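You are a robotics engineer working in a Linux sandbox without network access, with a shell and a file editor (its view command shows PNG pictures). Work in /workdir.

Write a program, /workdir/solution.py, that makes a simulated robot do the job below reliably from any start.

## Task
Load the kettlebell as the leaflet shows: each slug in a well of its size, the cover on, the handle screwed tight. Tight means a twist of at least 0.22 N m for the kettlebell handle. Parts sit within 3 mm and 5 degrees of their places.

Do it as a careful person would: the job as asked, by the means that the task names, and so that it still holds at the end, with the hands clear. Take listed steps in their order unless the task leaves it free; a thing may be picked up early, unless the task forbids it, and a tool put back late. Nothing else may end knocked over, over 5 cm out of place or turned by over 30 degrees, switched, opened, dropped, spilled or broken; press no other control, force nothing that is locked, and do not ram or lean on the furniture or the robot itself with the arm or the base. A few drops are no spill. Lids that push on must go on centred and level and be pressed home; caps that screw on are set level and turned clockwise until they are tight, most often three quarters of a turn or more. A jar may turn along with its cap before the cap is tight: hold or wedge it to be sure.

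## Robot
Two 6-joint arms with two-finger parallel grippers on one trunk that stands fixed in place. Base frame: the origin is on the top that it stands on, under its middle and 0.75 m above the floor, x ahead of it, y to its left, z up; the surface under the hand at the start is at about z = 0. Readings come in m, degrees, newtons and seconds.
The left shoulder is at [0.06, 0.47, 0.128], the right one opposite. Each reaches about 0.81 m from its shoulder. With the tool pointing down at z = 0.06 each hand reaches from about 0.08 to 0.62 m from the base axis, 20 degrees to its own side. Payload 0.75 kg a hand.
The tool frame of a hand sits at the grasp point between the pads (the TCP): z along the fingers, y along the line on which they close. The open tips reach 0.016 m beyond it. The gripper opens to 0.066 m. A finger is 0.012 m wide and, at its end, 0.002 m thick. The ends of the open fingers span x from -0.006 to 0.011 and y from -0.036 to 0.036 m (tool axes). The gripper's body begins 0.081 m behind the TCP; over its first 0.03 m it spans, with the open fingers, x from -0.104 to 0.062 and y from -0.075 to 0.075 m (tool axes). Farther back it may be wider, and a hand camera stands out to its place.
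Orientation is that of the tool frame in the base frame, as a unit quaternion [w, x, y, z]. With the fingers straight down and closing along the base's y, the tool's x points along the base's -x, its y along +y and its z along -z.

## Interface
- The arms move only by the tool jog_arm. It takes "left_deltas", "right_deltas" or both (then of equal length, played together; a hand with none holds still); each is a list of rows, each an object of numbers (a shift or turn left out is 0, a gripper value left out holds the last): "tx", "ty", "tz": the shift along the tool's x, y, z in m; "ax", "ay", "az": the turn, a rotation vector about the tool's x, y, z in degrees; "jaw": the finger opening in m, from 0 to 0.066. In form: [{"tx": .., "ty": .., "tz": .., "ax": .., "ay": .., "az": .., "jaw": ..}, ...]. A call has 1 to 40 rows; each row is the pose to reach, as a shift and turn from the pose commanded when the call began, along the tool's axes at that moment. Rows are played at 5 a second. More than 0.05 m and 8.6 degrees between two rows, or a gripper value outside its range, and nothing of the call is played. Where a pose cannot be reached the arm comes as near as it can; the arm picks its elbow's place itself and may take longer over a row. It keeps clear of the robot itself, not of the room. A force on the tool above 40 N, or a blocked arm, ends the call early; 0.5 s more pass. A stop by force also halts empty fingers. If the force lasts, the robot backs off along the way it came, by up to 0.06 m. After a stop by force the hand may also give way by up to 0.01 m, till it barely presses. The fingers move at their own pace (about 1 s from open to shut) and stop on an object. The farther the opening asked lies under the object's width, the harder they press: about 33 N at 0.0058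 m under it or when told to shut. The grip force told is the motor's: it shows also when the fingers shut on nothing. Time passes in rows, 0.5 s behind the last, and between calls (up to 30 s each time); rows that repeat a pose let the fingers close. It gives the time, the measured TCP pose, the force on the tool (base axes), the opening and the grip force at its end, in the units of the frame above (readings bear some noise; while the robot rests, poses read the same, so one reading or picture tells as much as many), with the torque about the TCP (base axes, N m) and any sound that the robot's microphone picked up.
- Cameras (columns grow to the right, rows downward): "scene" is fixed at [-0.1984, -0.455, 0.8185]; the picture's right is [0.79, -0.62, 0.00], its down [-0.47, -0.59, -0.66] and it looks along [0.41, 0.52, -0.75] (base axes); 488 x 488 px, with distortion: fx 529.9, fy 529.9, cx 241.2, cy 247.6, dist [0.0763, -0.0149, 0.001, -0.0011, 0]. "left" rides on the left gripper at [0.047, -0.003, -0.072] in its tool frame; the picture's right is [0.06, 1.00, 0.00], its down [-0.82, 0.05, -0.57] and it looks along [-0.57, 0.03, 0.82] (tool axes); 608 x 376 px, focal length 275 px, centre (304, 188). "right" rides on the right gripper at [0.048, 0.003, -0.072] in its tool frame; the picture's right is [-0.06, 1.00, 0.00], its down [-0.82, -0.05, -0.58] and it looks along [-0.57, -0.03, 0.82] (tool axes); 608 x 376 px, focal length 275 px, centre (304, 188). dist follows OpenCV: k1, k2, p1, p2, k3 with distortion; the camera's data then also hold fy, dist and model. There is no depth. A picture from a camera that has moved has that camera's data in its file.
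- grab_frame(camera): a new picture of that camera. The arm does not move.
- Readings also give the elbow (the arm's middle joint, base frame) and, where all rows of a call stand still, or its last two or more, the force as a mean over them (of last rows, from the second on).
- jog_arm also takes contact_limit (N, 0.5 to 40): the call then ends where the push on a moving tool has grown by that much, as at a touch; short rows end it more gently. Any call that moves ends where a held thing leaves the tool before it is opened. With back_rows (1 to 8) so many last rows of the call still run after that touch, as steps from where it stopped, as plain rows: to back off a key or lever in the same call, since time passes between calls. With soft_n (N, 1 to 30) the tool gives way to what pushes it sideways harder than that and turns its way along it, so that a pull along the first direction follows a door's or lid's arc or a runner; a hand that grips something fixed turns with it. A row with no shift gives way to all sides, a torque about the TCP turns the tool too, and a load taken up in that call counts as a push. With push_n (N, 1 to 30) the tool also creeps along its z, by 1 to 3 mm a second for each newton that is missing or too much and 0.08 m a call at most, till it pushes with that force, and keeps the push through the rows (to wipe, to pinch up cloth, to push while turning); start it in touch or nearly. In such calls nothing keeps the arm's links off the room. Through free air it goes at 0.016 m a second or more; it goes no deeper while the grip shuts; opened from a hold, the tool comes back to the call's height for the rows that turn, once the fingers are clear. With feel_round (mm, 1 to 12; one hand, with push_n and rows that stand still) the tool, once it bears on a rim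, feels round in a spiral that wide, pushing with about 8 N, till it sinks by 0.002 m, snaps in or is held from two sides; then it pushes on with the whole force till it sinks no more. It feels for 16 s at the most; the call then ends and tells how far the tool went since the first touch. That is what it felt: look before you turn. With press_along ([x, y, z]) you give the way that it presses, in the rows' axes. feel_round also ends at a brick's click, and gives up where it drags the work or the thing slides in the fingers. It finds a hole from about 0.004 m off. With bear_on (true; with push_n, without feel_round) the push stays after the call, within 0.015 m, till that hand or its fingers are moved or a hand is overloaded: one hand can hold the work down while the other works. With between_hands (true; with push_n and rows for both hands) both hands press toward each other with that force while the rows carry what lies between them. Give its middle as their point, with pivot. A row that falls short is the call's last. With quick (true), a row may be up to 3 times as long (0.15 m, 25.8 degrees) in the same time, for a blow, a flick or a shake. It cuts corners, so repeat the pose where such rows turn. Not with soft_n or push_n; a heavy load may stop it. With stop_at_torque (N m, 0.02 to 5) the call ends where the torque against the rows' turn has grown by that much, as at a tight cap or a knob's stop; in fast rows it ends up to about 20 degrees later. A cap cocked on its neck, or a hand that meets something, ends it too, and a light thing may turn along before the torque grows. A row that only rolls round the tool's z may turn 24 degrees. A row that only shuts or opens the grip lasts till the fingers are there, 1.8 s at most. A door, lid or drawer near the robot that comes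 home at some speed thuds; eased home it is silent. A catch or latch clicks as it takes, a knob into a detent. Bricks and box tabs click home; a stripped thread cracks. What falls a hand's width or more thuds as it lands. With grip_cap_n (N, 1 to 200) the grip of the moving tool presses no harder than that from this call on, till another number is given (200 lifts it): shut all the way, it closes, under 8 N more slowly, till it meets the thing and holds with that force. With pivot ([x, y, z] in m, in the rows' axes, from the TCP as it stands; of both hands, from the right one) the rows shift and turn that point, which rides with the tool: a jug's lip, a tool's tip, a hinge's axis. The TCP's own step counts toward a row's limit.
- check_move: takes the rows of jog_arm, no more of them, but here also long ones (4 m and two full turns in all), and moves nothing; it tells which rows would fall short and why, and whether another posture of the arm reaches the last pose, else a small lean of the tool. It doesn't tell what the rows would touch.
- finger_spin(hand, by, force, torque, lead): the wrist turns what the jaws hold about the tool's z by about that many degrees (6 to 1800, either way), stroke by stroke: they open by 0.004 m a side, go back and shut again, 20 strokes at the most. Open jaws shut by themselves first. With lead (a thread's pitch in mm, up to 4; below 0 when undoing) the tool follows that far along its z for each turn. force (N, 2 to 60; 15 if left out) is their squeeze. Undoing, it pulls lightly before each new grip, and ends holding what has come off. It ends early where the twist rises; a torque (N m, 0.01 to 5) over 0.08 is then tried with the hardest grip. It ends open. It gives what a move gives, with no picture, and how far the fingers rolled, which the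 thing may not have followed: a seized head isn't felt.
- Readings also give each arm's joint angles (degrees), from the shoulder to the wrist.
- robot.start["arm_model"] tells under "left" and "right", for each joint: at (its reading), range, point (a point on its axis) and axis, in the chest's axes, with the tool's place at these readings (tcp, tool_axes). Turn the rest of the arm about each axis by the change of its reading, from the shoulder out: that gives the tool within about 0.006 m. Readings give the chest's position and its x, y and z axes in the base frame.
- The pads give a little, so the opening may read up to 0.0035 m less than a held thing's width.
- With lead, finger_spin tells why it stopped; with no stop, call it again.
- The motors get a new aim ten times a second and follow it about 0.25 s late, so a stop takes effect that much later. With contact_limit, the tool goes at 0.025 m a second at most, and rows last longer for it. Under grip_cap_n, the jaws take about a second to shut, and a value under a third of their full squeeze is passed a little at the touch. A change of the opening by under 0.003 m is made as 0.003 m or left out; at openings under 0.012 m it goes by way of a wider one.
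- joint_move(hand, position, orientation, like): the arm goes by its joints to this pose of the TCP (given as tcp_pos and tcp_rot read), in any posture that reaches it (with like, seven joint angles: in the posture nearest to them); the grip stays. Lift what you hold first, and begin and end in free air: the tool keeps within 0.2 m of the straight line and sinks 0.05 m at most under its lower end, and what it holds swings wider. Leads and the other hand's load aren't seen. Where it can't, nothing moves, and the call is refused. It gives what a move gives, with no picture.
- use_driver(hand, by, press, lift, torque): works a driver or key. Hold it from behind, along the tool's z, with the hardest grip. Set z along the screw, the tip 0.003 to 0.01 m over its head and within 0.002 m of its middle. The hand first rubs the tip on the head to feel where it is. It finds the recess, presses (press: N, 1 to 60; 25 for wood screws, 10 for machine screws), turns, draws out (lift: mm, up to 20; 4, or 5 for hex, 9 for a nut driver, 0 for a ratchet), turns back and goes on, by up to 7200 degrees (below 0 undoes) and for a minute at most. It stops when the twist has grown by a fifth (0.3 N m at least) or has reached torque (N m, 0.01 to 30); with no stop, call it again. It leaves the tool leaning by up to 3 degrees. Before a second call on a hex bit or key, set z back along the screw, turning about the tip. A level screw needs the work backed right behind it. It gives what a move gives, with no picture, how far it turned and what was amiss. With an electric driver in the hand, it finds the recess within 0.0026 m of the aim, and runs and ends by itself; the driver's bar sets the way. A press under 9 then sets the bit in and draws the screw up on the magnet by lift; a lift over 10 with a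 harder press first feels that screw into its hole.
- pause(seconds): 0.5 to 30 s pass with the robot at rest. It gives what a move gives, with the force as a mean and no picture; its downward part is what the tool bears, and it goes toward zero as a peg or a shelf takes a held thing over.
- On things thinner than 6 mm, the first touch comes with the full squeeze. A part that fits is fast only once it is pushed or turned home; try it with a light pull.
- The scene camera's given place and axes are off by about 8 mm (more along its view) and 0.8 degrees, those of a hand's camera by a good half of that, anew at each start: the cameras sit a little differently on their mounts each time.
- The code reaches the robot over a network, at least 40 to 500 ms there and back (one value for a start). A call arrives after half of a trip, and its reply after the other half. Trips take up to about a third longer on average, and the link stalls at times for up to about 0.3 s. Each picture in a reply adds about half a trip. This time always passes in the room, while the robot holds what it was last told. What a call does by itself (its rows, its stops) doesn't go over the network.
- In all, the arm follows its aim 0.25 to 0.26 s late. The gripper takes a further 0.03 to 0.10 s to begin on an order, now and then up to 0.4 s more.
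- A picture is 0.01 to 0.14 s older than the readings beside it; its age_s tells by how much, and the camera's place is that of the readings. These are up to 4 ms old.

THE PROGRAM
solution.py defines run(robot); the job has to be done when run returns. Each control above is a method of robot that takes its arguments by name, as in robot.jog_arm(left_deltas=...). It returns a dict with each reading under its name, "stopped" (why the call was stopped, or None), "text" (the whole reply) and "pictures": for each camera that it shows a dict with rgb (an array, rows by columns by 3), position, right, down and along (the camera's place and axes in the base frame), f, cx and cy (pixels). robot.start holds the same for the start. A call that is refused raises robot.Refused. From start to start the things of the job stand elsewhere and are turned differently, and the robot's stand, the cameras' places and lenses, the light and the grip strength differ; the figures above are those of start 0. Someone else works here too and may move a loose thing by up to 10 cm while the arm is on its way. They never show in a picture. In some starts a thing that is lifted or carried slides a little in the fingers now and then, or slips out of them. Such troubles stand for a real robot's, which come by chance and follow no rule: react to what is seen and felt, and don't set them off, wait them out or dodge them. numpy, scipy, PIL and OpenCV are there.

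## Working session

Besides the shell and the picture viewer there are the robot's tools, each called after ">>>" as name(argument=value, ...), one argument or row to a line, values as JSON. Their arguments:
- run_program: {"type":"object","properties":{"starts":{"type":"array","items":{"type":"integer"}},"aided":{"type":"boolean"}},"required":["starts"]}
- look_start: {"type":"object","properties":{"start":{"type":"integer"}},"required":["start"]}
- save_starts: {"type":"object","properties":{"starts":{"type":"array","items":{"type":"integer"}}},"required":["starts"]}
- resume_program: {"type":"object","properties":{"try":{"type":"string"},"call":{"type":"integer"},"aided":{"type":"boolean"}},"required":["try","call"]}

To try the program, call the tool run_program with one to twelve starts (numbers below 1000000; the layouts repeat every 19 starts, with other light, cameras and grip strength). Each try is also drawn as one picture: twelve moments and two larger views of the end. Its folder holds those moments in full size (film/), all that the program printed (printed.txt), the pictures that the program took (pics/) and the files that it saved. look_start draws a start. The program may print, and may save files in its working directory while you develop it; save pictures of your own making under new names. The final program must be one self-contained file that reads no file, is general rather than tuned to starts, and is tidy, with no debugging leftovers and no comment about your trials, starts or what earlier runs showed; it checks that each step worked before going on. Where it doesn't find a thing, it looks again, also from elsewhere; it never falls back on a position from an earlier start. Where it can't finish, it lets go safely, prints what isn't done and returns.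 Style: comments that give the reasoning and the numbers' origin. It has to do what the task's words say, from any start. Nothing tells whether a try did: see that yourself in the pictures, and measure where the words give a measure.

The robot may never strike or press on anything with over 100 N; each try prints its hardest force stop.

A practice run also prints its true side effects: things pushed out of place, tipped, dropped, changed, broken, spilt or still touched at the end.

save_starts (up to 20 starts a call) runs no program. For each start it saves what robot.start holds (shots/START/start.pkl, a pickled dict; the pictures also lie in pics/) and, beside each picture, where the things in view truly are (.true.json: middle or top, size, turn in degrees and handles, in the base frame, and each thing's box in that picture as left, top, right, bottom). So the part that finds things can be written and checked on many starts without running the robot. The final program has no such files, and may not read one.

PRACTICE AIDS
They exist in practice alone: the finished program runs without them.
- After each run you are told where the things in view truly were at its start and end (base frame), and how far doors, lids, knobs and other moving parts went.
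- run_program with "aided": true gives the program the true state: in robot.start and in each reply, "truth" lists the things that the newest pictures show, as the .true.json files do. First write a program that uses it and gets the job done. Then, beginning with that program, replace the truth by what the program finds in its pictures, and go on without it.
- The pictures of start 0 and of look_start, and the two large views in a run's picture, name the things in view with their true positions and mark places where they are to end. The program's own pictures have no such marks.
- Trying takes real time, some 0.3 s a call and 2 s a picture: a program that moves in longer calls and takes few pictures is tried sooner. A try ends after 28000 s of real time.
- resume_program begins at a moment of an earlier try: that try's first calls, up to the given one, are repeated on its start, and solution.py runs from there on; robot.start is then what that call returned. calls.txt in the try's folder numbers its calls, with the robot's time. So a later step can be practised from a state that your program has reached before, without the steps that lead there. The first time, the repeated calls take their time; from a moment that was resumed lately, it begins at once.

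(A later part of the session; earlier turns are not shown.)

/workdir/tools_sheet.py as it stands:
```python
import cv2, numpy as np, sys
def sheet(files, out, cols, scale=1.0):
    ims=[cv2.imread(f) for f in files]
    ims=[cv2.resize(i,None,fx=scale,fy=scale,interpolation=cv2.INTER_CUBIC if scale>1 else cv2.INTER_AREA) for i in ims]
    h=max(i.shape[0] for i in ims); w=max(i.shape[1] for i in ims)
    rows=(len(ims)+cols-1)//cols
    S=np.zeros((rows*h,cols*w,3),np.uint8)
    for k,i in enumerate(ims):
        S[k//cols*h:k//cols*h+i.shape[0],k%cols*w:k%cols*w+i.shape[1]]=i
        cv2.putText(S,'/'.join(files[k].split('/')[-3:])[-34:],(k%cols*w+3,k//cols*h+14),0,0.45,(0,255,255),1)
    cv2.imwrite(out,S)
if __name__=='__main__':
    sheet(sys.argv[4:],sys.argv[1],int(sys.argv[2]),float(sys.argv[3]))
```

```bash
cd /workdir; mkdir -p dev; cat > dev/base.py <<'E'
import numpy as np, pickle, time
from scipy.spatial.transform import Rotation as Rot
def quat(R):
    x,y,z,w=Rot.from_matrix(R).as_quat(); return [float(w),float(x),float(y),float(z)]
def mat(q): return Rot.from_quat([q[1],q[2],q[3],q[0]]).as_matrix()
def rv(v): return Rot.from_rotvec(np.asarray(v,float),degrees=True).as_matrix()
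DOWN=np.diag([-1.,1,-1])
def tool(yaw=0,pitch=0,roll=0):
    return rv([0,0,yaw])@DOWN@rv([0,pitch,0])@rv([roll,0,0])
def cam_at(c,look,yaw,pitch,roll=0):
    pass
E
python3 - <<'E'
import pickle,numpy as np
from scipy.spatial.transform import Rotation as Rot
np.set_printoptions(precision=4,suppress=True)
for s in (0,5):
  d=pickle.load(open(f'/workdir/shots/{s}/start.pkl','rb'))
  for h in ('left','right'):
    m=d['arm_model'][h]
    P=np.array(m['point']);A=np.array(m['axis']);q=np.array(m['at']);t=np.array(m['tcp']);T=np.array(m['tool_axes']).T
    for j in range(7):
        if j==2: continue
        R=Rot.from_rotvec(-A[j]/np.linalg.norm(A[j])*q[j],degrees=True).as_matrix()
        P[j+1:]=(P[j+1:]-P[j])@R.T+P[j];A[j+1:]=A[j+1:]@R.T;t=R@(t-P[j])+P[j];T=R@T
    print(h);print(np.c_[P,A]);print(t);print(T)
    R=Rot.from_quat(np.roll(d[h+'_tcp_rot'],-1)).as_matrix();p=np.array(d[h+'_tcp_pos']);c=d['pictures'][h]
    print('cam',R.T@(c['position']-p),R.T@c['right'],R.T@c['down'],R.T@c['along'])
E
cat > solution.py <<'E'
import sys; sys.path.insert(0,'/workdir/dev')
from base import *
def run(robot):
    log=[]
    T={t['name']:t for t in robot.start['truth']} if isinstance(robot.start['truth'],list) else None
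    b=np.array(T['kettlebell body']['centre'])
    rng=np.random.default_rng(1)
    def shot(h):
        r=robot.pause(seconds=0.5); g=robot.grab_frame(camera=h)
        log.append(dict(hand=h,read={k:v for k,v in r.items() if k not in('pictures','truth')},pic=g['pictures'][h],truth=g['truth']))
    def mv(h,p,R):
        try:
            r=robot.joint_move(hand=h,position=[float(x) for x in p],orientation=quat(R)); return True
        except robot.Refused as e:
            print('refused',h,p,e); return False
    park={'left':([0.25,0.38,0.28],tool(0)),'right':([0.25,-0.38,0.28],tool(0))}
    mv('left',*park['left']); mv('right',*park['right'])
    g=robot.grab_frame(camera='scene'); log.append(dict(hand='scene',pic=g['pictures']['scene'],truth=g['truth']))
    for h,s in (('left',1),('right',-1)):
        for k in range(22):
            yaw=-s*50+rng.uniform(-110,110); pitch=rng.uniform(-10,35); roll=rng.uniform(-15,15)
            R=tool(yaw,pitch,roll)
            d=R@np.array([-0.25,0,0.97]); 
            zt=rng.uniform(0.18,0.27)
            cam=np.r_[b[:2]+rng.uniform(-0.03,0.03,2),0.088]-d*(zt+0.072-0.088)/-d[2]
            p=cam-R@np.array([0.047,0,-0.072])
            if mv(h,p,R): shot(h)
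        mv(h,*park[h])
    pickle.dump(log,open('log.pkl','wb'))
E
```

```text
left
[[ 0.06    0.47   -0.048   0.      0.     -1.    ]
 [ 0.06    0.47    0.      0.      1.      0.    ]
 [ 0.06    0.47    0.      0.      0.      0.    ]
 [ 0.1196  0.47    0.3001  0.      1.      0.    ]
 [ 0.1195  0.47    0.5     0.0001 -0.0001 -1.    ]
 [ 0.1196  0.47    0.6     0.      1.     -0.    ]
 [ 0.1196  0.47    0.7047  0.0001  0.     -1.    ]]
[0.1194 0.4699 0.7997]
[[ 1.      0.0008 -0.0009]
 [-0.0008  1.     -0.    ]
 [ 0.001   0.      1.    ]]
cam [ 0.0474 -0.0026 -0.071 ] [ 0.0606  0.9982 -0.0002] [-0.8172  0.0496 -0.5744] [-0.5733  0.0349  0.8187]
right
[[ 0.06   -0.47   -0.048   0.      0.      1.    ]
 [ 0.06   -0.47    0.     -0.0001  1.      0.    ]
 [ 0.06   -0.47    0.      0.      0.      0.    ]
 [ 0.1195 -0.47    0.3    -0.0001  1.      0.    ]
 [ 0.1195 -0.4699  0.5    -0.     -0.      1.    ]
 [ 0.1195 -0.4699  0.6    -0.      1.     -0.    ]
 [ 0.1195 -0.47    0.7047 -0.0001  0.      1.    ]]
[ 0.1194 -0.47    0.7997]
[[ 1.     -0.0008 -0.0009]
 [ 0.0008  1.      0.    ]
 [ 0.0008 -0.      1.    ]]
cam [ 0.0482  0.0047 -0.072 ] [-0.0585  0.9983 -0.    ] [-0.8165 -0.0479 -0.5754] [-0.5744 -0.0337  0.8179]
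left
[[ 0.06    0.47   -0.048   0.      0.     -1.    ]
 [ 0.06    0.47    0.     -0.      1.      0.    ]
 [ 0.06    0.47    0.      0.      0.      0.    ]
 [ 0.1196  0.47    0.3    -0.      1.     -0.    ]
 [ 0.1196  0.47    0.5    -0.0001 -0.     -1.    ]
 [ 0.1196  0.4701  0.6    -0.      1.     -0.    ]
 [ 0.1196  0.47    0.7048 -0.0001 -0.0001 -1.    ]]
[0.1196 0.47   0.7998]
[[ 1.      0.0009 -0.0007]
 [-0.0009  1.      0.0001]
 [ 0.0007 -0.0001  1.    ]]
cam [ 0.0476 -0.0025 -0.0706] [ 0.0596  0.9982 -0.    ] [-0.8173  0.0488 -0.5742] [-0.5731  0.0343  0.8188]
right
[[ 0.06   -0.47   -0.048   0.      0.      1.    ]
 [ 0.06   -0.47    0.      0.      1.      0.    ]
 [ 0.06   -0.47    0.      0.      0.      0.    ]
 [ 0.1196 -0.47    0.3     0.      1.     -0.    ]
 [ 0.1196 -0.47    0.5     0.0001 -0.      1.    ]
 [ 0.1196 -0.47    0.6     0.0001  1.     -0.0001]
 [ 0.1196 -0.47    0.7047  0.0001  0.0001  1.    ]]
[ 0.1196 -0.47    0.7997]
[[ 1.     -0.0007 -0.0007]
 [ 0.0007  1.      0.0001]
 [ 0.0007 -0.0002  1.    ]]
cam [ 0.0479  0.0046 -0.072 ] [-0.0595  0.9982  0.0011] [-0.8169 -0.048  -0.5748] [-0.5738 -0.0352  0.8183]
```

>>> run_program(
  starts=[17,5,3],
  aided=true,
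)

```text
start 17: the program ran to its end; ended at 140 s after 109 calls; force stops 0; side effects: none; picture: runs/004_start17/film.png
truly, at the start (base frame, m): kettlebell body middle [0.246, -0.015, 0.075], turned -94.0 degrees; thick steel slug middle [0.17, 0.18, 0.046], turned -120.0 degrees; thin brass slug middle [0.256, 0.235, 0.046], turned -81.0 degrees; thick steel slug middle [0.324, 0.156, 0.046], turned -139.0 degrees; thick steel slug middle [0.374, -0.035, 0.046], turned -152.0 degrees; thin brass slug middle [0.407, -0.089, 0.046], turned -172.0 degrees; kettlebell cover middle [0.151, -0.182, 0.035], turned 35.0 degrees; kettlebell handle middle [0.345, -0.187, 0.074], turned -94.0 degrees; kettlebell board middle [0.286, -0.018, 0.011], turned -94.0 degrees; kettlebell leaflet middle [0.557, -0.003, 0.133], turned -98.0 degrees; red gym shorts middle [0.5, 0.458, 0.032], its own corners (two of the hem, then the upper outer ends) [[0.458, 0.471, 0.001], [0.456, 0.347, 0.002], [0.561, 0.334, 0.006], [0.598, 0.46, 0.002]], the middle of its top edge [0.521, 0.381, 0.001], 18% lying open
truly, at the end (base frame, m): kettlebell body middle [0.246, -0.015, 0.075], turned -94.0 degrees; thick steel slug middle [0.17, 0.18, 0.046], turned -120.0 degrees; thin brass slug middle [0.256, 0.235, 0.046], turned -81.0 degrees; thick steel slug middle [0.324, 0.156, 0.046], turned -139.0 degrees; thick steel slug middle [0.374, -0.035, 0.046], turned -152.0 degrees; thin brass slug middle [0.407, -0.089, 0.046], turned -172.0 degrees; kettlebell cover middle [0.151, -0.182, 0.035], turned 35.0 degrees; kettlebell handle middle [0.345, -0.187, 0.074], turned -94.0 degrees; red gym shorts middle [0.5, 0.458, 0.032], its own corners (two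 of the hem, then the upper outer ends) [[0.458, 0.471, 0.001], [0.456, 0.347, 0.002], [0.561, 0.334, 0.006], [0.598, 0.46, 0.002]], the middle of its top edge [0.521, 0.381, 0.001], 18% lying open; kettlebell board middle [0.286, -0.018, 0.011], turned -94.0 degrees
refused left [ 0.2652369  -0.10375715  0.25244541] it found no way there; nothing moved
refused left [ 0.21285054 -0.07261794  0.20794357] it found no way there; nothing moved
refused left [ 0.20270483 -0.05471366  0.23766311] it found no way there; nothing moved
refused left [0.31637852 0.00136321 0.26437082] it found no way there; nothing moved
refused left [ 0.23530774 -0.06345282  0.25630409] it found no way there; nothing moved
refused left [ 0.22119755 -0.03822134  0.23422058] it found no way there; nothing moved
refused left [ 0.29729678 -0.03831406  0.19968996] it found no way there; nothing moved
refused right [ 0.25757321 -0.01379183  0.21720225] it found no way there; nothing moved
refused right [ 0.29603803 -0.00272951  0.23637832] it found no way there; nothing moved
refused right [0.22337652 0.01881098 0.25075188] it found no way there; nothing moved
refused right [0.24719323 0.05128384 0.19568369] it found no way there; nothing moved
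refused right [ 0.32613492 -0.02383894  0.19896365] it found no way there; nothing moved
refused right [ 0.23831588 -0.00687396  0.25524669] it found no way there; nothing moved
refused right [0.2280645  0.03070585 0.23298717] it found no way there; nothing moved

start 5: the program ran to its end; ended at 83 s after 95 calls; force stops 0; side effects: none; picture: runs/004_start5/film.png
truly, at the start (base frame, m): kettlebell body middle [0.295, -0.007, 0.075], turned -97.0 degrees; thick steel slug middle [0.227, 0.277, 0.034], turned 70.0 degrees; thin brass slug middle [0.278, 0.252, 0.046], turned 112.0 degrees; thick steel slug middle [0.45, 0.038, 0.046], turned -30.0 degrees; thick steel slug middle [0.493, -0.071, 0.014], turned -97.0 degrees; thin brass slug middle [0.372, 0.08, 0.046], turned -102.0 degrees; kettlebell cover middle [0.217, -0.199, 0.035], turned 136.0 degrees; kettlebell handle middle [0.384, -0.184, 0.074], turned -97.0 degrees; kettlebell board middle [0.335, -0.012, 0.011], turned -97.0 degrees; kettlebell leaflet middle [0.628, -0.032, 0.133], turned -94.0 degrees; red gym shorts middle [0.547, 0.429, 0.032], its own corners (two of the hem, then the upper outer ends) [[0.505, 0.442, 0.001], [0.501, 0.318, 0.002], [0.607, 0.304, 0.006], [0.645, 0.43, 0.002]], the middle of its top edge [0.567, 0.352, 0.001], 18% lying open
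truly, at the end (base frame, m): kettlebell body middle [0.295, -0.007, 0.075], turned -97.0 degrees; thick steel slug middle [0.227, 0.277, 0.034], turned 70.0 degrees; thin brass slug middle [0.278, 0.252, 0.046], turned 112.0 degrees; thick steel slug middle [0.45, 0.038, 0.046], turned -30.0 degrees; thick steel slug middle [0.493, -0.071, 0.014], turned -97.0 degrees; thin brass slug middle [0.372, 0.08, 0.046], turned -102.0 degrees; kettlebell cover middle [0.217, -0.199, 0.035], turned 136.0 degrees; kettlebell handle middle [0.384, -0.184, 0.074], turned -97.0 degrees; red gym shorts middle [0.547, 0.429, 0.032], its own corners (two of the hem, then the upper outer ends) [[0.505, 0.442, 0.001], [0.501, 0.318, 0.002], [0.607, 0.304, 0.006], [0.645, 0.43, 0.002]], the middle of its top edge [0.567, 0.352, 0.001], 18% lying open
refused left [ 0.3142369  -0.09575715  0.25244541] it found no way there; nothing moved
refused left [ 0.26185054 -0.06461794  0.20794357] it found no way there; nothing moved
refused left [0.3072071  0.01362919 0.20441027] it found no way there; nothing moved
refused left [ 0.25170483 -0.04671366  0.23766311] it found no way there; nothing moved
refused left [0.36537852 0.00936321 0.26437082] it found no way there; nothing moved
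refused left [ 0.28430774 -0.05545282  0.25630409] it found no way there; nothing moved
refused left [0.35957881 0.00562507 0.18847861] it found no way there; nothing moved
refused left [ 0.27019755 -0.03022134  0.23422058] it found no way there; nothing moved
refused left [ 0.28786735 -0.01649879  0.22167802] it found no way there; nothing moved
refused left [ 0.34629678 -0.03031406  0.19968996] it found no way there; nothing moved
refused right [ 0.30657321 -0.00579183  0.21720225] it found no way there; nothing moved
refused right [0.34503803 0.00527049 0.23637832] it found no way there; nothing moved
refused right [0.27237652 0.02681098 0.25075188] it found no way there; nothing moved
refused right [0.29619323 0.05928384 0.19568369] it found no way there; nothing moved
refused right [ 0.37513492 -0.01583894  0.19896365] it found no way there; nothing moved
refused right [0.28731588 0.00112604 0.25524669] it found no way there; nothing moved
refused right [ 0.34346824 -0.02319752  0.20927346] it found no way there; nothing moved
refused right [0.31106641 0.00506135 0.21492671] it found no way there; nothing moved
refused right [0.27957476 0.0078308  0.19335048] it found no way there; nothing moved
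refused right [0.2770645  0.03870585 0.23298717] it found no way there; nothing moved
refused right [ 0.31190998 -0.02771989  0.20378722] it found no way there; nothing moved

start 3: the program ran to its end; ended at 82 s after 85 calls; force stops 0; side effects: none; picture: runs/004_start3/film.png
truly, at the start (base frame, m): kettlebell body middle [0.322, -0.01, 0.075], turned -94.0 degrees; thick steel slug middle [0.362, 0.221, 0.046], turned 131.0 degrees; thin brass slug middle [0.227, 0.118, 0.046], turned 94.0 degrees; thick steel slug middle [0.347, 0.152, 0.046], turned -16.0 degrees; thick steel slug middle [0.439, 0.175, 0.046], turned 61.0 degrees; thin brass slug middle [0.429, 0.097, 0.046], turned 109.0 degrees; kettlebell cover middle [0.149, -0.162, 0.034], turned -2.0 degrees; kettlebell handle middle [0.35, -0.266, 0.03], turned 103.0 degrees; kettlebell board middle [0.297, -0.029, 0.011], turned -94.0 degrees; kettlebell leaflet middle [0.569, -0.041, 0.133], turned -94.0 degrees; red gym shorts middle [0.483, 0.424, 0.032], its own corners (two of the hem, then the upper outer ends) [[0.44, 0.434, 0.001], [0.444, 0.31, 0.002], [0.55, 0.303, 0.006], [0.581, 0.43, 0.002]], the middle of its top edge [0.507, 0.347, 0.001], 18% lying open
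truly, at the end (base frame, m): kettlebell body middle [0.322, -0.01, 0.075], turned -94.0 degrees; thick steel slug middle [0.362, 0.221, 0.046], turned 131.0 degrees; thin brass slug middle [0.227, 0.118, 0.046], turned 94.0 degrees; thick steel slug middle [0.347, 0.152, 0.046], turned -16.0 degrees; thick steel slug middle [0.439, 0.175, 0.046], turned 61.0 degrees; thin brass slug middle [0.429, 0.097, 0.046], turned 109.0 degrees; kettlebell cover middle [0.149, -0.162, 0.034], turned -2.0 degrees; kettlebell handle middle [0.35, -0.266, 0.03], turned 103.0 degrees; red gym shorts middle [0.483, 0.424, 0.032], its own corners (two of the hem, then the upper outer ends) [[0.44, 0.434, 0.001], [0.444, 0.31, 0.002], [0.55, 0.303, 0.006], [0.581, 0.43, 0.002]], the middle of its top edge [0.507, 0.347, 0.001], 18% lying open; kettlebell board middle [0.297, -0.029, 0.011], turned -94.0 degrees
refused left [ 0.3412369  -0.09875715  0.25244541] it found no way there; nothing moved
refused left [ 0.28885054 -0.06761794  0.20794357] it found no way there; nothing moved
refused left [0.3342071  0.01062919 0.20441027] it found no way there; nothing moved
refused left [ 0.27870483 -0.04971366  0.23766311] it found no way there; nothing moved
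refused left [0.39237852 0.00636321 0.26437082] it found no way there; nothing moved
refused left [0.36249059 0.01836722 0.25392717] it found no way there; nothing moved
refused left [ 0.31130774 -0.05845282  0.25630409] it found no way there; nothing moved
refused left [0.38657881 0.00262507 0.18847861] it found no way there; nothing moved
refused left [ 0.30793524 -0.01992544  0.18228364] it found no way there; nothing moved
refused left [ 0.29719755 -0.03322134  0.23422058] it found no way there; nothing moved
refused left [0.32058638 0.00317276 0.18640455] it found no way there; nothing moved
refused left [ 0.31486735 -0.01949879  0.22167802] it found no way there; nothing moved
refused left [ 0.37329678 -0.03331406  0.19968996] it found no way there; nothing moved
refused right [ 0.33357321 -0.00879183  0.21720225] it found no way there; nothing moved
refused right [0.37203803 0.00227049 0.23637832] it found no way there; nothing moved
refused right [0.29937652 0.02381098 0.25075188] it found no way there; nothing moved
refused right [0.32319323 0.05628384 0.19568369] it found no way there; nothing moved
refused right [ 0.40213492 -0.01883894  0.19896365] it found no way there; nothing moved
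refused right [ 0.38462476 -0.04494063  0.21810232] it found no way there; nothing moved
refused right [ 0.31431588 -0.00187396  0.25524669] it found no way there; nothing moved
refused right [ 0.37046824 -0.02619752  0.20927346] it found no way there; nothing moved
refused right [0.33806641 0.00206135 0.21492671] it found no way there; nothing moved
refused right [0.30657476 0.0048308  0.19335048] it found no way there; nothing moved
refused right [0.3040645  0.03570585 0.23298717] it found no way there; nothing moved
refused right [ 0.29925283 -0.01962304  0.24406265] it found no way there; nothing moved
refused right [ 0.33890998 -0.03071989  0.20378722] it found no way there; nothing moved
```

```bash
cd /workdir; ls runs/004_start17/pics/*.png | wc -l; python3 tools_sheet.py v/a.png 3 1 $(ls runs/004_start17/pics/*_{left,right}.png | grep -v 000_ | awk 'NR%3==1' | head -9)
```

```text
34
```

View /workdir/v/a.png

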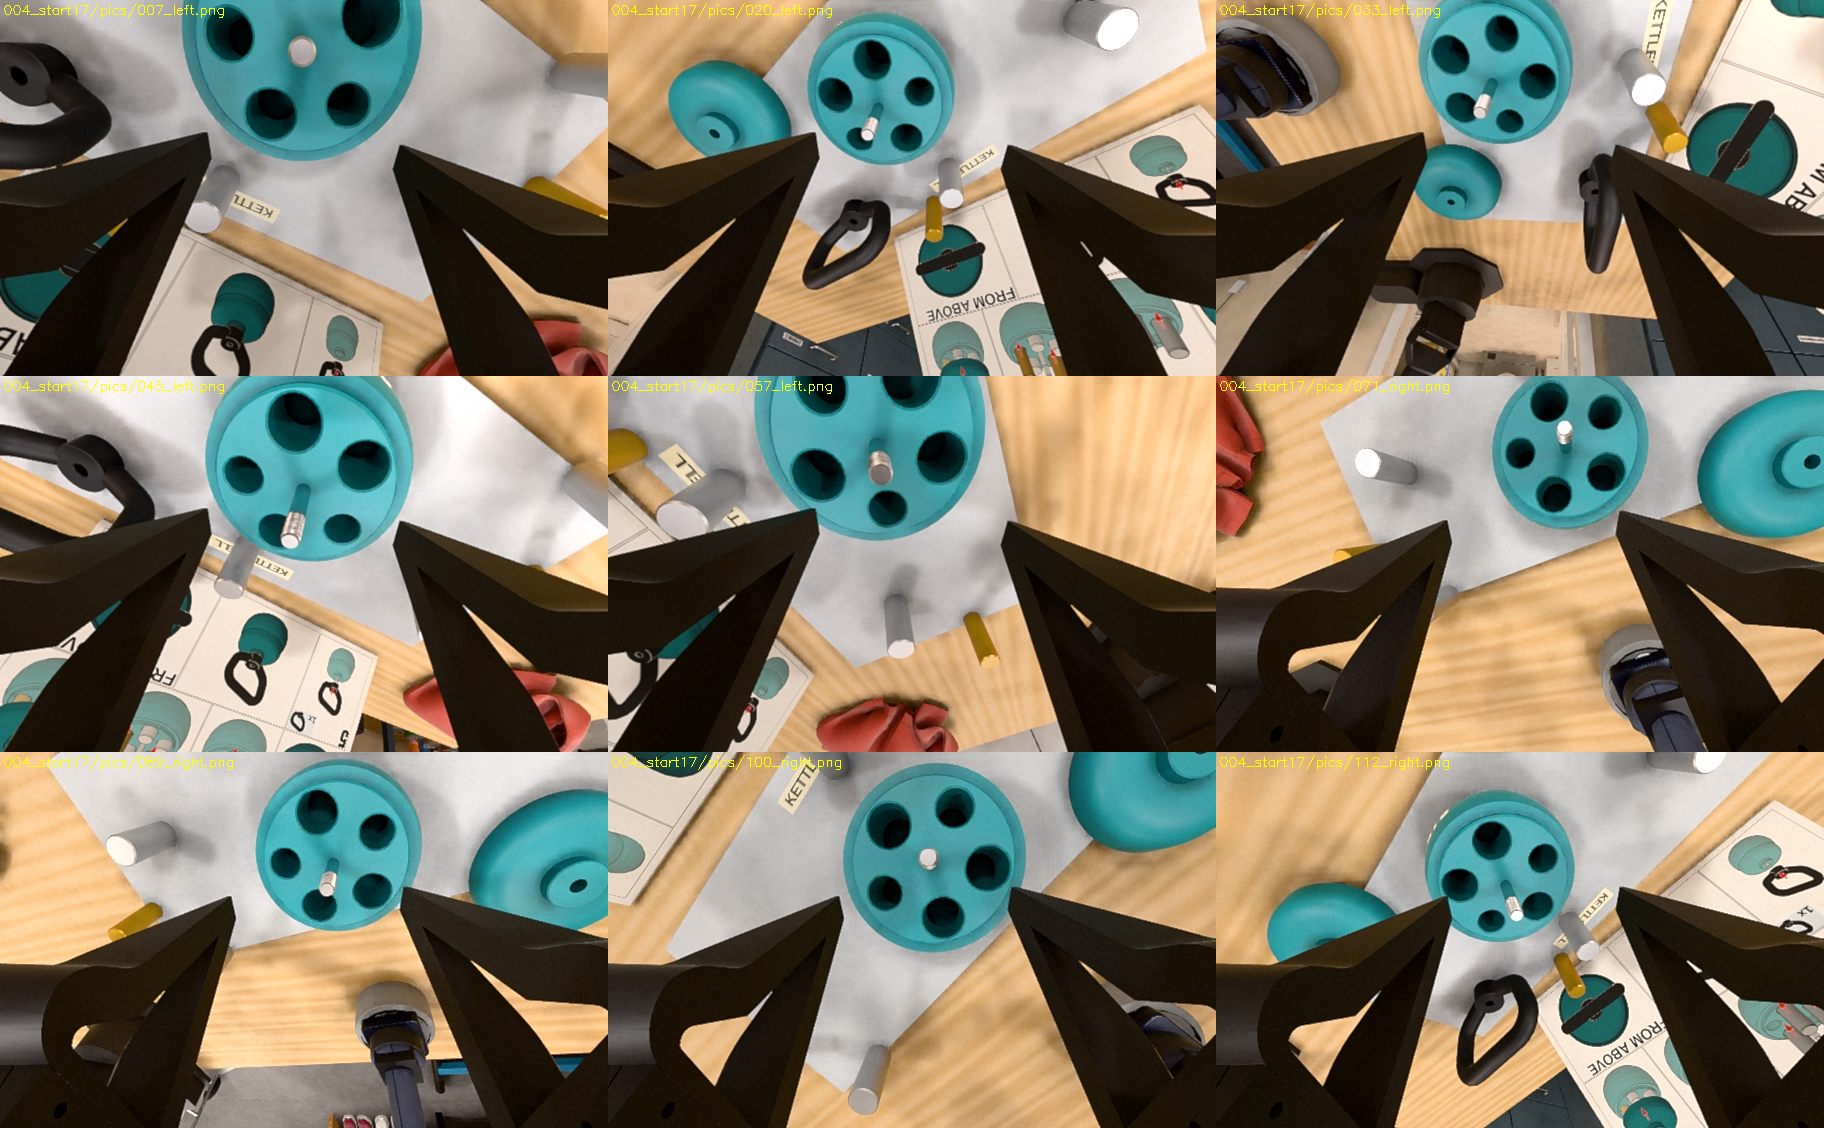

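```bash
cd /workdir; cat > dev/fit0.py <<'E'
import sys; sys.path.insert(0,'/workdir/dev')
from base import *
import cv2
from scipy.optimize import least_squares
from scipy.ndimage import map_coordinates, gaussian_filter, gaussian_filter1d
np.set_printoptions(precision=4,suppress=True,linewidth=160)
def campose(p): 
    R=np.c_[p['right'],p['down'],p['along']]; u,s,v=np.linalg.svd(R); return u@v,np.array(p['position'])
def proj(R,t,P):
    c=(P-t)@R; return 274.8*c[:,:2]/c[:,2:]+[304,188]
def wells(rgb):
    f=cv2.GaussianBlur(rgb,(0,0),1).astype(float)
    teal=((f[...,1]+f[...,2])/2-f[...,0]>0.35*(f[...,1]+f[...,2])/2)&(f[...,1]>70)
    cs,h=cv2.findContours(teal.astype(np.uint8),cv2.RETR_CCOMP,cv2.CHAIN_APPROX_NONE)
    out=[]
    for c,hh in zip(cs,h[0]):
        if hh[3]<0 or len(c)<30: continue
        e=cv2.fitEllipse(c); a=cv2.contourArea(c)
        if abs(a/(np.pi*e[1][0]*e[1][1]/4)-1)<0.03 and f[int(e[0][1]),int(e[0][0])].sum()<150: out.append((e[0][0],e[0][1],max(e[1])/2))
    return np.array(out)
if __name__=='__main__':
  for run in ('004_start17','004_start5'):
    log=pickle.load(open(f'/workdir/runs/{run}/log.pkl','rb'))
    for L in log[1:12]:
        T={t['name']:t for t in L['truth']}; b=np.array(T['kettlebell body']['centre'])
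        R,t=campose(L['pic']); w=wells(L['pic']['rgb'])
        if len(w)<5: continue
        d=np.c_[(w[:,:2]-[304,188])/274.8,np.ones(len(w))]@R.T; s=(0.088-t[2])/d[:,2]; P=t+d*s[:,None]
        c=P.mean(0); a=np.degrees(np.arctan2(*(P-c)[:,1::-1].T)); o=np.argsort(a)
        print(L['hand'],(c-b)[:2],np.round(a[o]-T['kettlebell body']['yaw'])%360,np.linalg.norm(P-c,axis=1)[o],(w[:,2]*s/274.8)[o])
E
python3 dev/fit0.py
```

```text
left [-0.0214 -0.023 ] [336. 113. 154. 197. 269.] [0.1356 0.0582 0.0637 0.0458 0.0134] [0.0048 0.0157 0.0124 0.0143 0.0145]
left [-0.0197 -0.0221] [335. 112. 154. 197. 273.] [0.135  0.0589 0.0642 0.0454 0.013 ] [0.0054 0.0139 0.0117 0.0156 0.0158]
left [-0.0201 -0.0202] [344. 116. 158. 200. 257.] [0.1384 0.0541 0.0635 0.0494 0.0181] [0.0053 0.0139 0.0116 0.0154 0.0156]
```

```bash
cd /workdir; python3 - <<'E'
import re
s=open('dev/fit0.py').read()
a=s.index('def wells'); b=s.index("if __name__")
s=s[:a]+'''def wells(rgb):
    f=cv2.GaussianBlur(rgb,(0,0),0.8).astype(float)
    g=(f[...,1]+f[...,2])/2
    teal=(g-f[...,0]>0.35*g)&(g>60)
    lev=np.median(g[teal])
    m=(g<0.6*lev)
    cs,h=cv2.findContours(m.astype(np.uint8),cv2.RETR_LIST,cv2.CHAIN_APPROX_NONE)
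    out=[]
    for c in cs:
        if len(c)<50: continue
        e=cv2.fitEllipse(c); a=cv2.contourArea(c)
        ring=cv2.ellipse2Poly((int(e[0][0]),int(e[0][1])),(int(e[1][0]/2+3),int(e[1][1]/2+3)),int(e[2]),0,360,15)
        if (ring<0).any() or (ring>=[608,376]).any(): continue
        if abs(a/(np.pi*e[1][0]*e[1][1]/4)-1)<0.03 and teal[ring[:,1],ring[:,0]].mean()>0.8 and e[1][0]>18: out.append((e[0][0],e[0][1],np.sqrt(e[1][0]*e[1][1])/2))
    return np.array(out)
'''+s[b:].replace('log[1:12]','log[1:]')
open('dev/fit0.py','w').write(s)
E
python3 dev/fit0.py
```

```text
left [-0.0015 -0.0043] [306.  18.  91. 162. 234.] [0.0383 0.0381 0.0377 0.0379 0.0375] [0.0125 0.0105 0.0137 0.0118 0.0139]
left [-0.0031 -0.0025] [307.  18.  91. 163. 234.] [0.0376 0.0377 0.0375 0.0375 0.0374] [0.0132 0.011  0.0146 0.0122 0.0141]
right [-0.004  -0.0154] [307.  19.  91. 163. 234.] [0.0355 0.0356 0.0352 0.0354 0.0353] [0.0138 0.0117 0.0139 0.0112 0.0134]
right [-0.0033 -0.0151] [307.  20.  91. 163. 235.] [0.0357 0.0353 0.0357 0.0352 0.036 ] [0.013  0.0113 0.0136 0.0105 0.0121]
right [ 0.0014 -0.0028] [308.  21.  92. 164. 236.] [0.0363 0.0361 0.0362 0.0361 0.0363] [0.0141 0.0114 0.0134 0.0109 0.0136]
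right [-0.0049 -0.0123] [307.  19.  91. 163. 235.] [0.0355 0.0352 0.0352 0.0352 0.0351] [0.0137 0.0114 0.0136 0.0109 0.0131]
right [ 0.0043 -0.0065] [309.  21.  93. 164. 236.] [0.0362 0.0359 0.036  0.0357 0.0364] [0.0133 0.0111 0.0135 0.0109 0.0132]
right [ 0.0023 -0.0074] [308.  20.  92. 164. 236.] [0.0354 0.0356 0.0353 0.0352 0.0356] [0.0139 0.0109 0.0127 0.0107 0.0138]
right [-0.004  -0.0176] [307.  19.  91. 162. 235.] [0.0355 0.0353 0.0353 0.0352 0.0354] [0.0134 0.0112 0.0135 0.0109 0.013 ]
right [-0.0015 -0.0029] [308.  21.  92. 164. 236.] [0.0358 0.0358 0.0358 0.0357 0.0361] [0.0138 0.0112 0.013  0.0107 0.0134]
right [ 0.0024 -0.007 ] [308.  20.  92. 164. 236.] [0.0355 0.0359 0.0354 0.0356 0.0358] [0.0139 0.0108 0.0128 0.0111 0.0141]
left [0.0046 0.005 ] [305.  17.  89. 161. 233.] [0.0362 0.0365 0.0364 0.0361 0.0364] [0.0127 0.0104 0.0136 0.0119 0.0139]
right [-0.0095  0.0135] [306.  17.  90. 161. 234.] [0.0356 0.0352 0.0354 0.0356 0.0354] [0.0132 0.0112 0.0136 0.0111 0.013 ]
right [-0.0072  0.0101] [305.  16.  88. 160. 232.] [0.0361 0.0359 0.0359 0.0361 0.0361] [0.0139 0.0108 0.0129 0.0114 0.0142]
right [-0.0025  0.0087] [305.  16.  88. 160. 232.] [0.0364 0.0367 0.0364 0.0365 0.0372] [0.0133 0.0111 0.0139 0.0112 0.0132]
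right [-0.01    0.0111] [305.  16.  89. 160. 233.] [0.0356 0.0352 0.0353 0.0356 0.0354] [0.0131 0.0099 0.0123 0.011  0.0138]
right [-0.0067  0.0103] [306.  17.  89. 161. 234.] [0.0354 0.0354 0.0355 0.0357 0.0355] [0.0131 0.0108 0.0135 0.0109 0.0129]
right [-0.0051  0.0071] [305.  17.  89. 160. 233.] [0.0361 0.0361 0.0359 0.0363 0.0362] [0.0141 0.0109 0.0133 0.0115 0.0146]
```

```bash
cd /workdir; cat > dev/fit1.py <<'E'
import sys; sys.path.insert(0,'/workdir/dev')
from fit0 import *
def circ(c,r,n=36,a0=0):
    a=a0+np.arange(n)*2*np.pi/n
    return np.asarray(c)+r*np.c_[np.cos(a),np.sin(a),0*a], np.c_[-np.sin(a),np.cos(a),0*a]
def cylsides(c,r,z0,z1,eye,n=8):
    d=eye[:2]-c[:2]; D=np.linalg.norm(d); a=np.arctan2(d[1],d[0]); b=np.arccos(min(r/D,1))
    P=[]
    for s in (-1,1):
        P.append(np.c_[np.full(n,c[0]+r*np.cos(a+s*b)),np.full(n,c[1]+r*np.sin(a+s*b)),np.linspace(z0,z1,n)])
    return np.vstack(P),np.tile([0,0,1.],(2*n,1))
G=dict(ztop=0.088,ring=0.037,rl=0.0148,rs=0.0122,rlip=0.057,rstud=0.005,bx=0.26,by=0.13,r1=0.014,r2=0.0115,zs=0.0795)
def model(T,g,eye,off=None):
    P=[];Tn=[];K=[]
    def add(k,pt): P.append(pt[0]);Tn.append(pt[1]);K.extend([k]*len(pt[0]))
    for i,t in enumerate(T):
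        if 'size' not in t: continue
        c=np.array(t['centre']); yaw=np.radians(t['yaw'])
        if off is not None: c=c+np.r_[off[i,:2],0]; yaw+=off[i,2]*10
        if 'body' in t['name']:
            for a,r in zip((18,90,162,234,306),('rs','rl','rs','rl','rl')):
                a=np.radians(a)+yaw; add('well',circ([c[0]+g['ring']*np.cos(a),c[1]+g['ring']*np.sin(a),g['ztop']],g[r],24))
            add('lip',circ([c[0],c[1],g['ztop']],g['rlip'],48))
            add('stud',circ([c[0],c[1],0.138],g['rstud'],12))
        if 'slug' in t['name'] and t['tilt']==0:
            r=g['r1'] if 'thick' in t['name'] else g['r2']
            add('stop',circ([c[0],c[1],c[2]+g['zs']-0.046],r,20)); add('sside',cylsides(c,r,c[2]-0.03,c[2]+0.028,eye))
        if 'board' in t['name']:
            R=rv([0,0,np.degrees(yaw)]); s=np.linspace(-0.97,0.97,40)
            for sg in (-1,1):
                add('board',(np.c_[s*g['bx'],0*s+sg*g['by'],0*s+0.012]@R.T+[c[0],c[1],0],np.tile(R[:,0],(40,1))))
                add('board',(np.c_[0*s[::2]+sg*g['bx'],s[::2]*g['by'],0*s[::2]+0.012]@R.T+[c[0],c[1],0],np.tile(R[:,1],(20,1))))
    return np.vstack(P),np.vstack(Tn),np.array(K)
def normals(R,t,P,Tn):
    u=proj(R,t,P); d=proj(R,t,P+1e-4*Tn)-u; d/=np.linalg.norm(d,axis=1)[:,None]+1e-12
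    return u,np.c_[d[:,1],-d[:,0]]
def profile(img,u,n,L,step=0.5):
    s=np.arange(-L-1,L+1.01,step)
    tt=np.c_[-n[:,1],n[:,0]]
    acc=0
    for k in (-1,0,1):
        pts=(u[:,None]+k*tt[:,None]+s[None,:,None]*n[:,None]).astype(np.float32)-PIX
        acc=acc+cv2.remap(img,pts[...,0],pts[...,1],cv2.INTER_CUBIC,borderMode=cv2.BORDER_REPLICATE)/3
    d=acc[:,2:]-acc[:,:-2]
    return s[1:-1],d
PIX=np.float32(0.5)
def search(img,u,n,L):
    s,d=profile(img,u,n,L); m=np.linalg.norm(d,axis=2)
    pk=(m[:,1:-1]>=m[:,2:])&(m[:,1:-1]>m[:,:-2])
    w=np.where(pk,m[:,1:-1]*np.exp(-0.5*(s[1:-1]/(0.7*L))**2),0); i=w.argmax(1)+1; r=np.arange(len(u))
    a,b,c=m[r,i-1],m[r,i],m[r,i+1]
    o=s[i]+0.5*np.clip(0.5*(a-c)/(a-2*b+c-1e-9),-1,1)
    return o,np.where(w.max(1)>0,b,0)
def fingermask(rgb):
    m=np.zeros(rgb.shape[:2],np.uint8)
    cv2.fillPoly(m,[np.array([[0,170],[215,120],[245,140],[235,190],[150,376],[0,376]]),np.array([[608,175],[400,122],[382,160],[460,376],[608,376]])],1)
    return m>0
def visible(R,t,P,u,K,mask,T):
    ok=(((P-t)@R)[:,2]>0.03)&(u>4).all(1)&(u<[604,372]).all(1)
    ui=np.clip(u,0,[607,375]).astype(int); ok&=~mask[ui[:,1],ui[:,0]]
    return ok
def apply(R,t,x): return R@Rot.from_rotvec(x[:3]).as_matrix(), t+x[3:6]
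def track(L,T,g):
    R,t=campose(L['pic']); img=cv2.GaussianBlur(L['pic']['rgb'].astype(np.float32),(0,0),0.6); mask=fingermask(img)
    P,Tn,K=model(T,g,t); u,n=normals(R,t,P,Tn); w=K=='well'
    gx=cv2.Sobel(cv2.GaussianBlur(img[...,1],(0,0),1.5),-1,1,0);gy=cv2.Sobel(cv2.GaussianBlur(img[...,1],(0,0),1.5),-1,0,1)
    sh=np.stack(np.meshgrid(np.arange(-45,46),np.arange(-45,46)),-1).reshape(-1,2)
    q=np.clip(np.round(u[w][None]+sh[:,None]).astype(int),0,[607,375])
    sc=(gx[q[...,1],q[...,0]]*n[w,0]+gy[q[...,1],q[...,0]]*n[w,1]).sum(1); b=sh[np.abs(sc).argmax()]
    x=least_squares(lambda x:np.r_[(proj(*apply(R,t,x),P[w])-u[w]-b).ravel(),x[:3]*100,x[3:]*1000],np.zeros(6)).x
    R0,t0=R,t
    for Ls,use in ((4,['well']),(3,['well']),(4,['well','stud','lip']),(8,None),(6,None),(4,None),(2,None),(2,None)):
        R,t=apply(R0,t0,x); P,Tn,K=model(T,g,t); u,n=normals(R,t,P,Tn); ok=visible(R,t,P,u,K,mask,T)
        if use: ok&=np.isin(K,use)
        o,st=search(img,u[ok],n[ok],Ls); good=st>5; idx=np.flatnonzero(ok)[good]; q=u[idx]+o[good,None]*n[idx]
        x=least_squares(lambda x:np.r_[((proj(*apply(R0,t0,x),P[idx])-q)*n[idx]).sum(1),x[:3]*5,x[3:]*20],x,loss='cauchy',f_scale=0.3*Ls/2).x
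    return x,idx,q,n[idx],K[idx]
if __name__=='__main__':
  for run in sys.argv[1:]:
    log=pickle.load(open(f'/workdir/runs/{run}/log.pkl','rb')); T=log[0]['truth']; log=log[1:]
    g=dict(G); keys=list(g)
    for it in range(2):
        obs=[track(L,T,g) for L in log]; N=len(log); nt=len(T)
        def res(v):
            gg=dict(zip(keys,v[:len(keys)])); off=v[len(keys):len(keys)+3*nt].reshape(nt,3); X=v[len(keys)+3*nt:].reshape(N,6); out=[]
            for L,o,x in zip(log,obs,X):
                R,t=apply(*campose(L['pic']),x); P=model(T,gg,t,off)[0]
                out.append(((proj(R,t,P[o[1]])-o[2])*o[3]).sum(1))
            return np.concatenate(out+[off.ravel()/0.0003*0.3,[(gg['zs']-0.0795)*3000]])
        v=np.r_[[g[k] for k in keys],np.zeros(3*nt),np.concatenate([o[0] for o in obs])]
        sp=np.zeros((len(res(v)),len(v)),bool); sp[:,:len(keys)+3*nt]=True; r=0
        for k,o in enumerate(obs): sp[r:r+len(o[1]),len(keys)+3*nt+6*k:len(keys)+3*nt+6*k+6]=True; r+=len(o[1])
        from scipy.optimize._numdiff import approx_derivative
        for k in range(8):
            f=res(v); J=approx_derivative(res,v,method='2-point',abs_step=1e-7,sparsity=sp).toarray(); w=1/(1+(f/0.4)**2)
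            v=v-np.linalg.solve(J.T@(J*w[:,None])+1e-3*np.eye(len(v)),J.T@(f*w))
        g=dict(zip(keys,v[:len(keys)])); print(run,{k:round(float(x)*1000,2) for k,x in g.items()},'med',np.median(np.abs(f)))
    X=v[len(keys)+3*nt:].reshape(N,6); off=v[len(keys):len(keys)+3*nt].reshape(nt,3); out=[]; ims=[]
    for L,x,o in zip(log,X,obs):
        R,t=apply(*campose(L['pic']),x); out.append(dict(hand=L['hand'],read=L['read'],R=R,t=t,cam=campose(L['pic']),rgb=L['pic']['rgb'],T=T,off=off))
    pickle.dump(out,open(f'/workdir/runs/{run}/true.pkl','wb'))
E
time python3 dev/fit1.py 004_start17 004_start5 004_start3
python3 - <<'E'
import sys; sys.path.insert(0,'/workdir/dev')
from fit1 import *
for run in ('004_start17',):
  for o in pickle.load(open(f'/workdir/runs/{run}/true.pkl','rb')):
    h=o['hand']; r=o['read']; Rt=mat(r[h+'_tcp_rot']); p=np.array(r[h+'_tcp_pos']); R0,t0=o['cam']
    dR=o['R']@R0.T; ptrue=o['t']+dR@(p-t0)
    print(h[0],np.round(np.delete(r[h+'_joint angles'],2)).astype(int),'world',np.round(Rot.from_matrix(dR).as_rotvec(degrees=True),1),'tool',np.round(Rt.T@Rot.from_matrix(dR).as_rotvec(degrees=True),1),'dp',np.round((ptrue-p)*1000,1))
E
```

```text
004_start17 {'ztop': 86.05, 'ring': 37.96, 'rl': 14.5, 'rs': 12.03, 'rlip': 56.56, 'rstud': 4.78, 'bx': 260.3, 'by': 129.95, 'r1': 13.85, 'r2': 11.3, 'zs': 79.78} med 0.22845661796176842
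004_start17 {'ztop': 85.62, 'ring': 38.04, 'rl': 14.44, 'rs': 11.96, 'rlip': 56.14, 'rstud': 4.54, 'bx': 259.95, 'by': 129.77, 'r1': 13.83, 'r2': 11.27, 'zs': 79.52} med 0.16643077114715932
004_start5 {'ztop': 87.17, 'ring': 37.67, 'rl': 14.64, 'rs': 12.2, 'rlip': 57.3, 'rstud': 4.82, 'bx': 260.0, 'by': 130.0, 'r1': 13.8, 'r2': 11.21, 'zs': 80.32} med 0.40201535574047453
004_start5 {'ztop': 86.33, 'ring': 37.98, 'rl': 14.47, 'rs': 12.01, 'rlip': 56.5, 'rstud': 4.58, 'bx': 260.0, 'by': 130.0, 'r1': 13.77, 'r2': 11.19, 'zs': 80.62} med 0.20713784097432297
004_start3 {'ztop': 87.08, 'ring': 37.46, 'rl': 14.81, 'rs': 12.19, 'rlip': 56.6, 'rstud': 4.57, 'bx': 259.85, 'by': 129.78, 'r1': 13.89, 'r2': 11.3, 'zs': 79.63} med 0.32229907431756544
004_start3 {'ztop': 85.34, 'ring': 37.85, 'rl': 14.56, 'rs': 12.02, 'rlip': 56.04, 'rstud': 4.18, 'bx': 259.25, 'by': 129.33, 'r1': 13.85, 'r2': 11.25, 'zs': 79.29} med 0.19521171901898723
l [62 35 50  8 96 85] world [ 0.1 -0.  -0.3] tool [-0.1 -0.1  0.3] dp [0.5 0.4 0.5]
l [ 65  41  33   4 114 -48] world [ 1.3 -0.  -0.3] tool [0.5 1.2 0.2] dp [2.4 2.  0.9]
l [ 57  16  81  21  77 105] world [ 0.  -0.2 -0.4] tool [ 0.  -0.2  0.4] dp [0.6 0.4 0. ]
l [66 19 60  2 96 20] world [ 0.8  0.3 -0.3] tool [-0.3  0.8  0.3] dp [0.8 1.4 0.5]
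l [ 76  32  54 -14  96 -77] world [ 1.  -0.4 -0.1] tool [0.6 0.9 0.3] dp [3.3 1.7 1.6]
l [63 26 58  9 94 34] world [ 0.5  0.3 -0.4] tool [-0.3  0.6  0.3] dp [0.5 1.5 0.5]
l [ 60  32  39  10 104 -37] world [ 1.2  0.1 -0.4] tool [0.4 1.2 0.2] dp [2.  2.1 0.1]
l [61 27 67  9 85 98] world [-0.  -0.2 -0.4] tool [ 0.1 -0.1  0.4] dp [0.7 0.4 0.6]
l [ 51  41  41  30 101  80] world [ 0.2  0.1 -0.3] tool [-0.3 -0.   0.2] dp [0.3 0.2 0.1]
l [75 27 62 -8 85 98] world [ 0.1 -0.1 -0.4] tool [ 0.  -0.1  0.5] dp [0.9 0.2 0.6]
l [ 72  40  39  -3 103  64] world [ 0.3  0.2 -0.2] tool [-0.2  0.2  0.2] dp [0.8 1.  0.9]
l [59 27 64 18 83 90] world [ 0.1 -0.1 -0.4] tool [-0.2 -0.1  0.4] dp [ 0.7  0.3 -0. ]
l [ 67  38  43   5 105 127] world [-0.  -0.4 -0.2] tool [ 0.3 -0.2  0.2] dp [ 1.2 -0.2  0.8]
l [ 72  49  14  -6 119  63] world [ 0.3  0.2 -0. ] tool [-0.2  0.2  0.1] dp [0.4 1.4 0.3]
l [ 71  27  60  -2  90 -65] world [ 1.2 -0.4 -0.3] tool [0.6 1.1 0.4] dp [2.9 2.  0.8]
r [ 85  30  50 -26 100 -76] world [ 1.8 -1.5 -0.2] tool [2.  0.7 1. ] dp [-2.8 11.9 13.8]
r [65 26 54  8 96 86] world [ 1.9 -1.3 -1.6] tool [-2.4 -0.8  1.2] dp [-12.2   0.9  10.3]
r [ 52  30  51  19 103  33] world [ 0.9 -1.4 -1.9] tool [-0.7 -2.   1.3] dp [-4.4 -4.2  8.6]
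r [ 66  19  67  -1  86 -94] world [ 1.2 -1.7 -1.1] tool [1.7 1.3 1. ] dp [ 3.8  9.1 12.8]
r [ 52  40  38  27 113  44] world [ 0.7 -1.3 -2.2] tool [-1.1 -1.9  1.5] dp [-3.8 -2.8  8.1]
r [ 66  39  38   0 108  98] world [-2.1  6.  -1.9] tool [5.  4.1 1.5] dp [ 2.  12.8  2.7]
r [ 78  42  38 -21 113 -59] world [ 1.6 -1.7 -0.4] tool [ 2.  -0.1  1.3] dp [ 1.5  9.3 12. ]
r [46 26 63 33 95 91] world [ 0.5 -1.5 -2.4] tool [-2.5 -0.6  1.3] dp [-6.7  1.  11.1]
r [59 10 80 14 83 86] world [ 1.6 -1.5 -1.7] tool [-2.4 -0.8  1.1] dp [-11.3   0.4  10.7]
r [ 74  26  54  -7  94 123] world [ 2.4 -1.4 -0.9] tool [-2.6  0.7  1.1] dp [-16.4   7.2   9.6]
r [ 82  26  56 -26 102 -74] world [ 1.8 -1.6 -0.2] tool [2.  0.6 1.2] dp [-1.6 12.  13.1]
r [ 68   9  82   3  78 101] world [ 2.1 -1.4 -1.2] tool [-2.6 -0.2  0.9] dp [-14.2   2.7  10.5]
r [ 73  30  45  -8 110  68] world [ 2.2 -1.4 -1. ] tool [-2.  -1.3  1.4] dp [-12.4   1.    9.7]
r [ 58  39  41  19 116  32] world [ 0.9 -1.4 -2. ] tool [-0.7 -1.9  1.6] dp [-2.6 -2.4  8.4]
r [ 62  26  54   9 105  77] world [ 1.6 -1.5 -1.7] tool [-2.2 -1.1  1.4] dp [-10.7   1.4  10.3]
real	1m24.944s
user	1m29.008s
sys	0m1.047s
```

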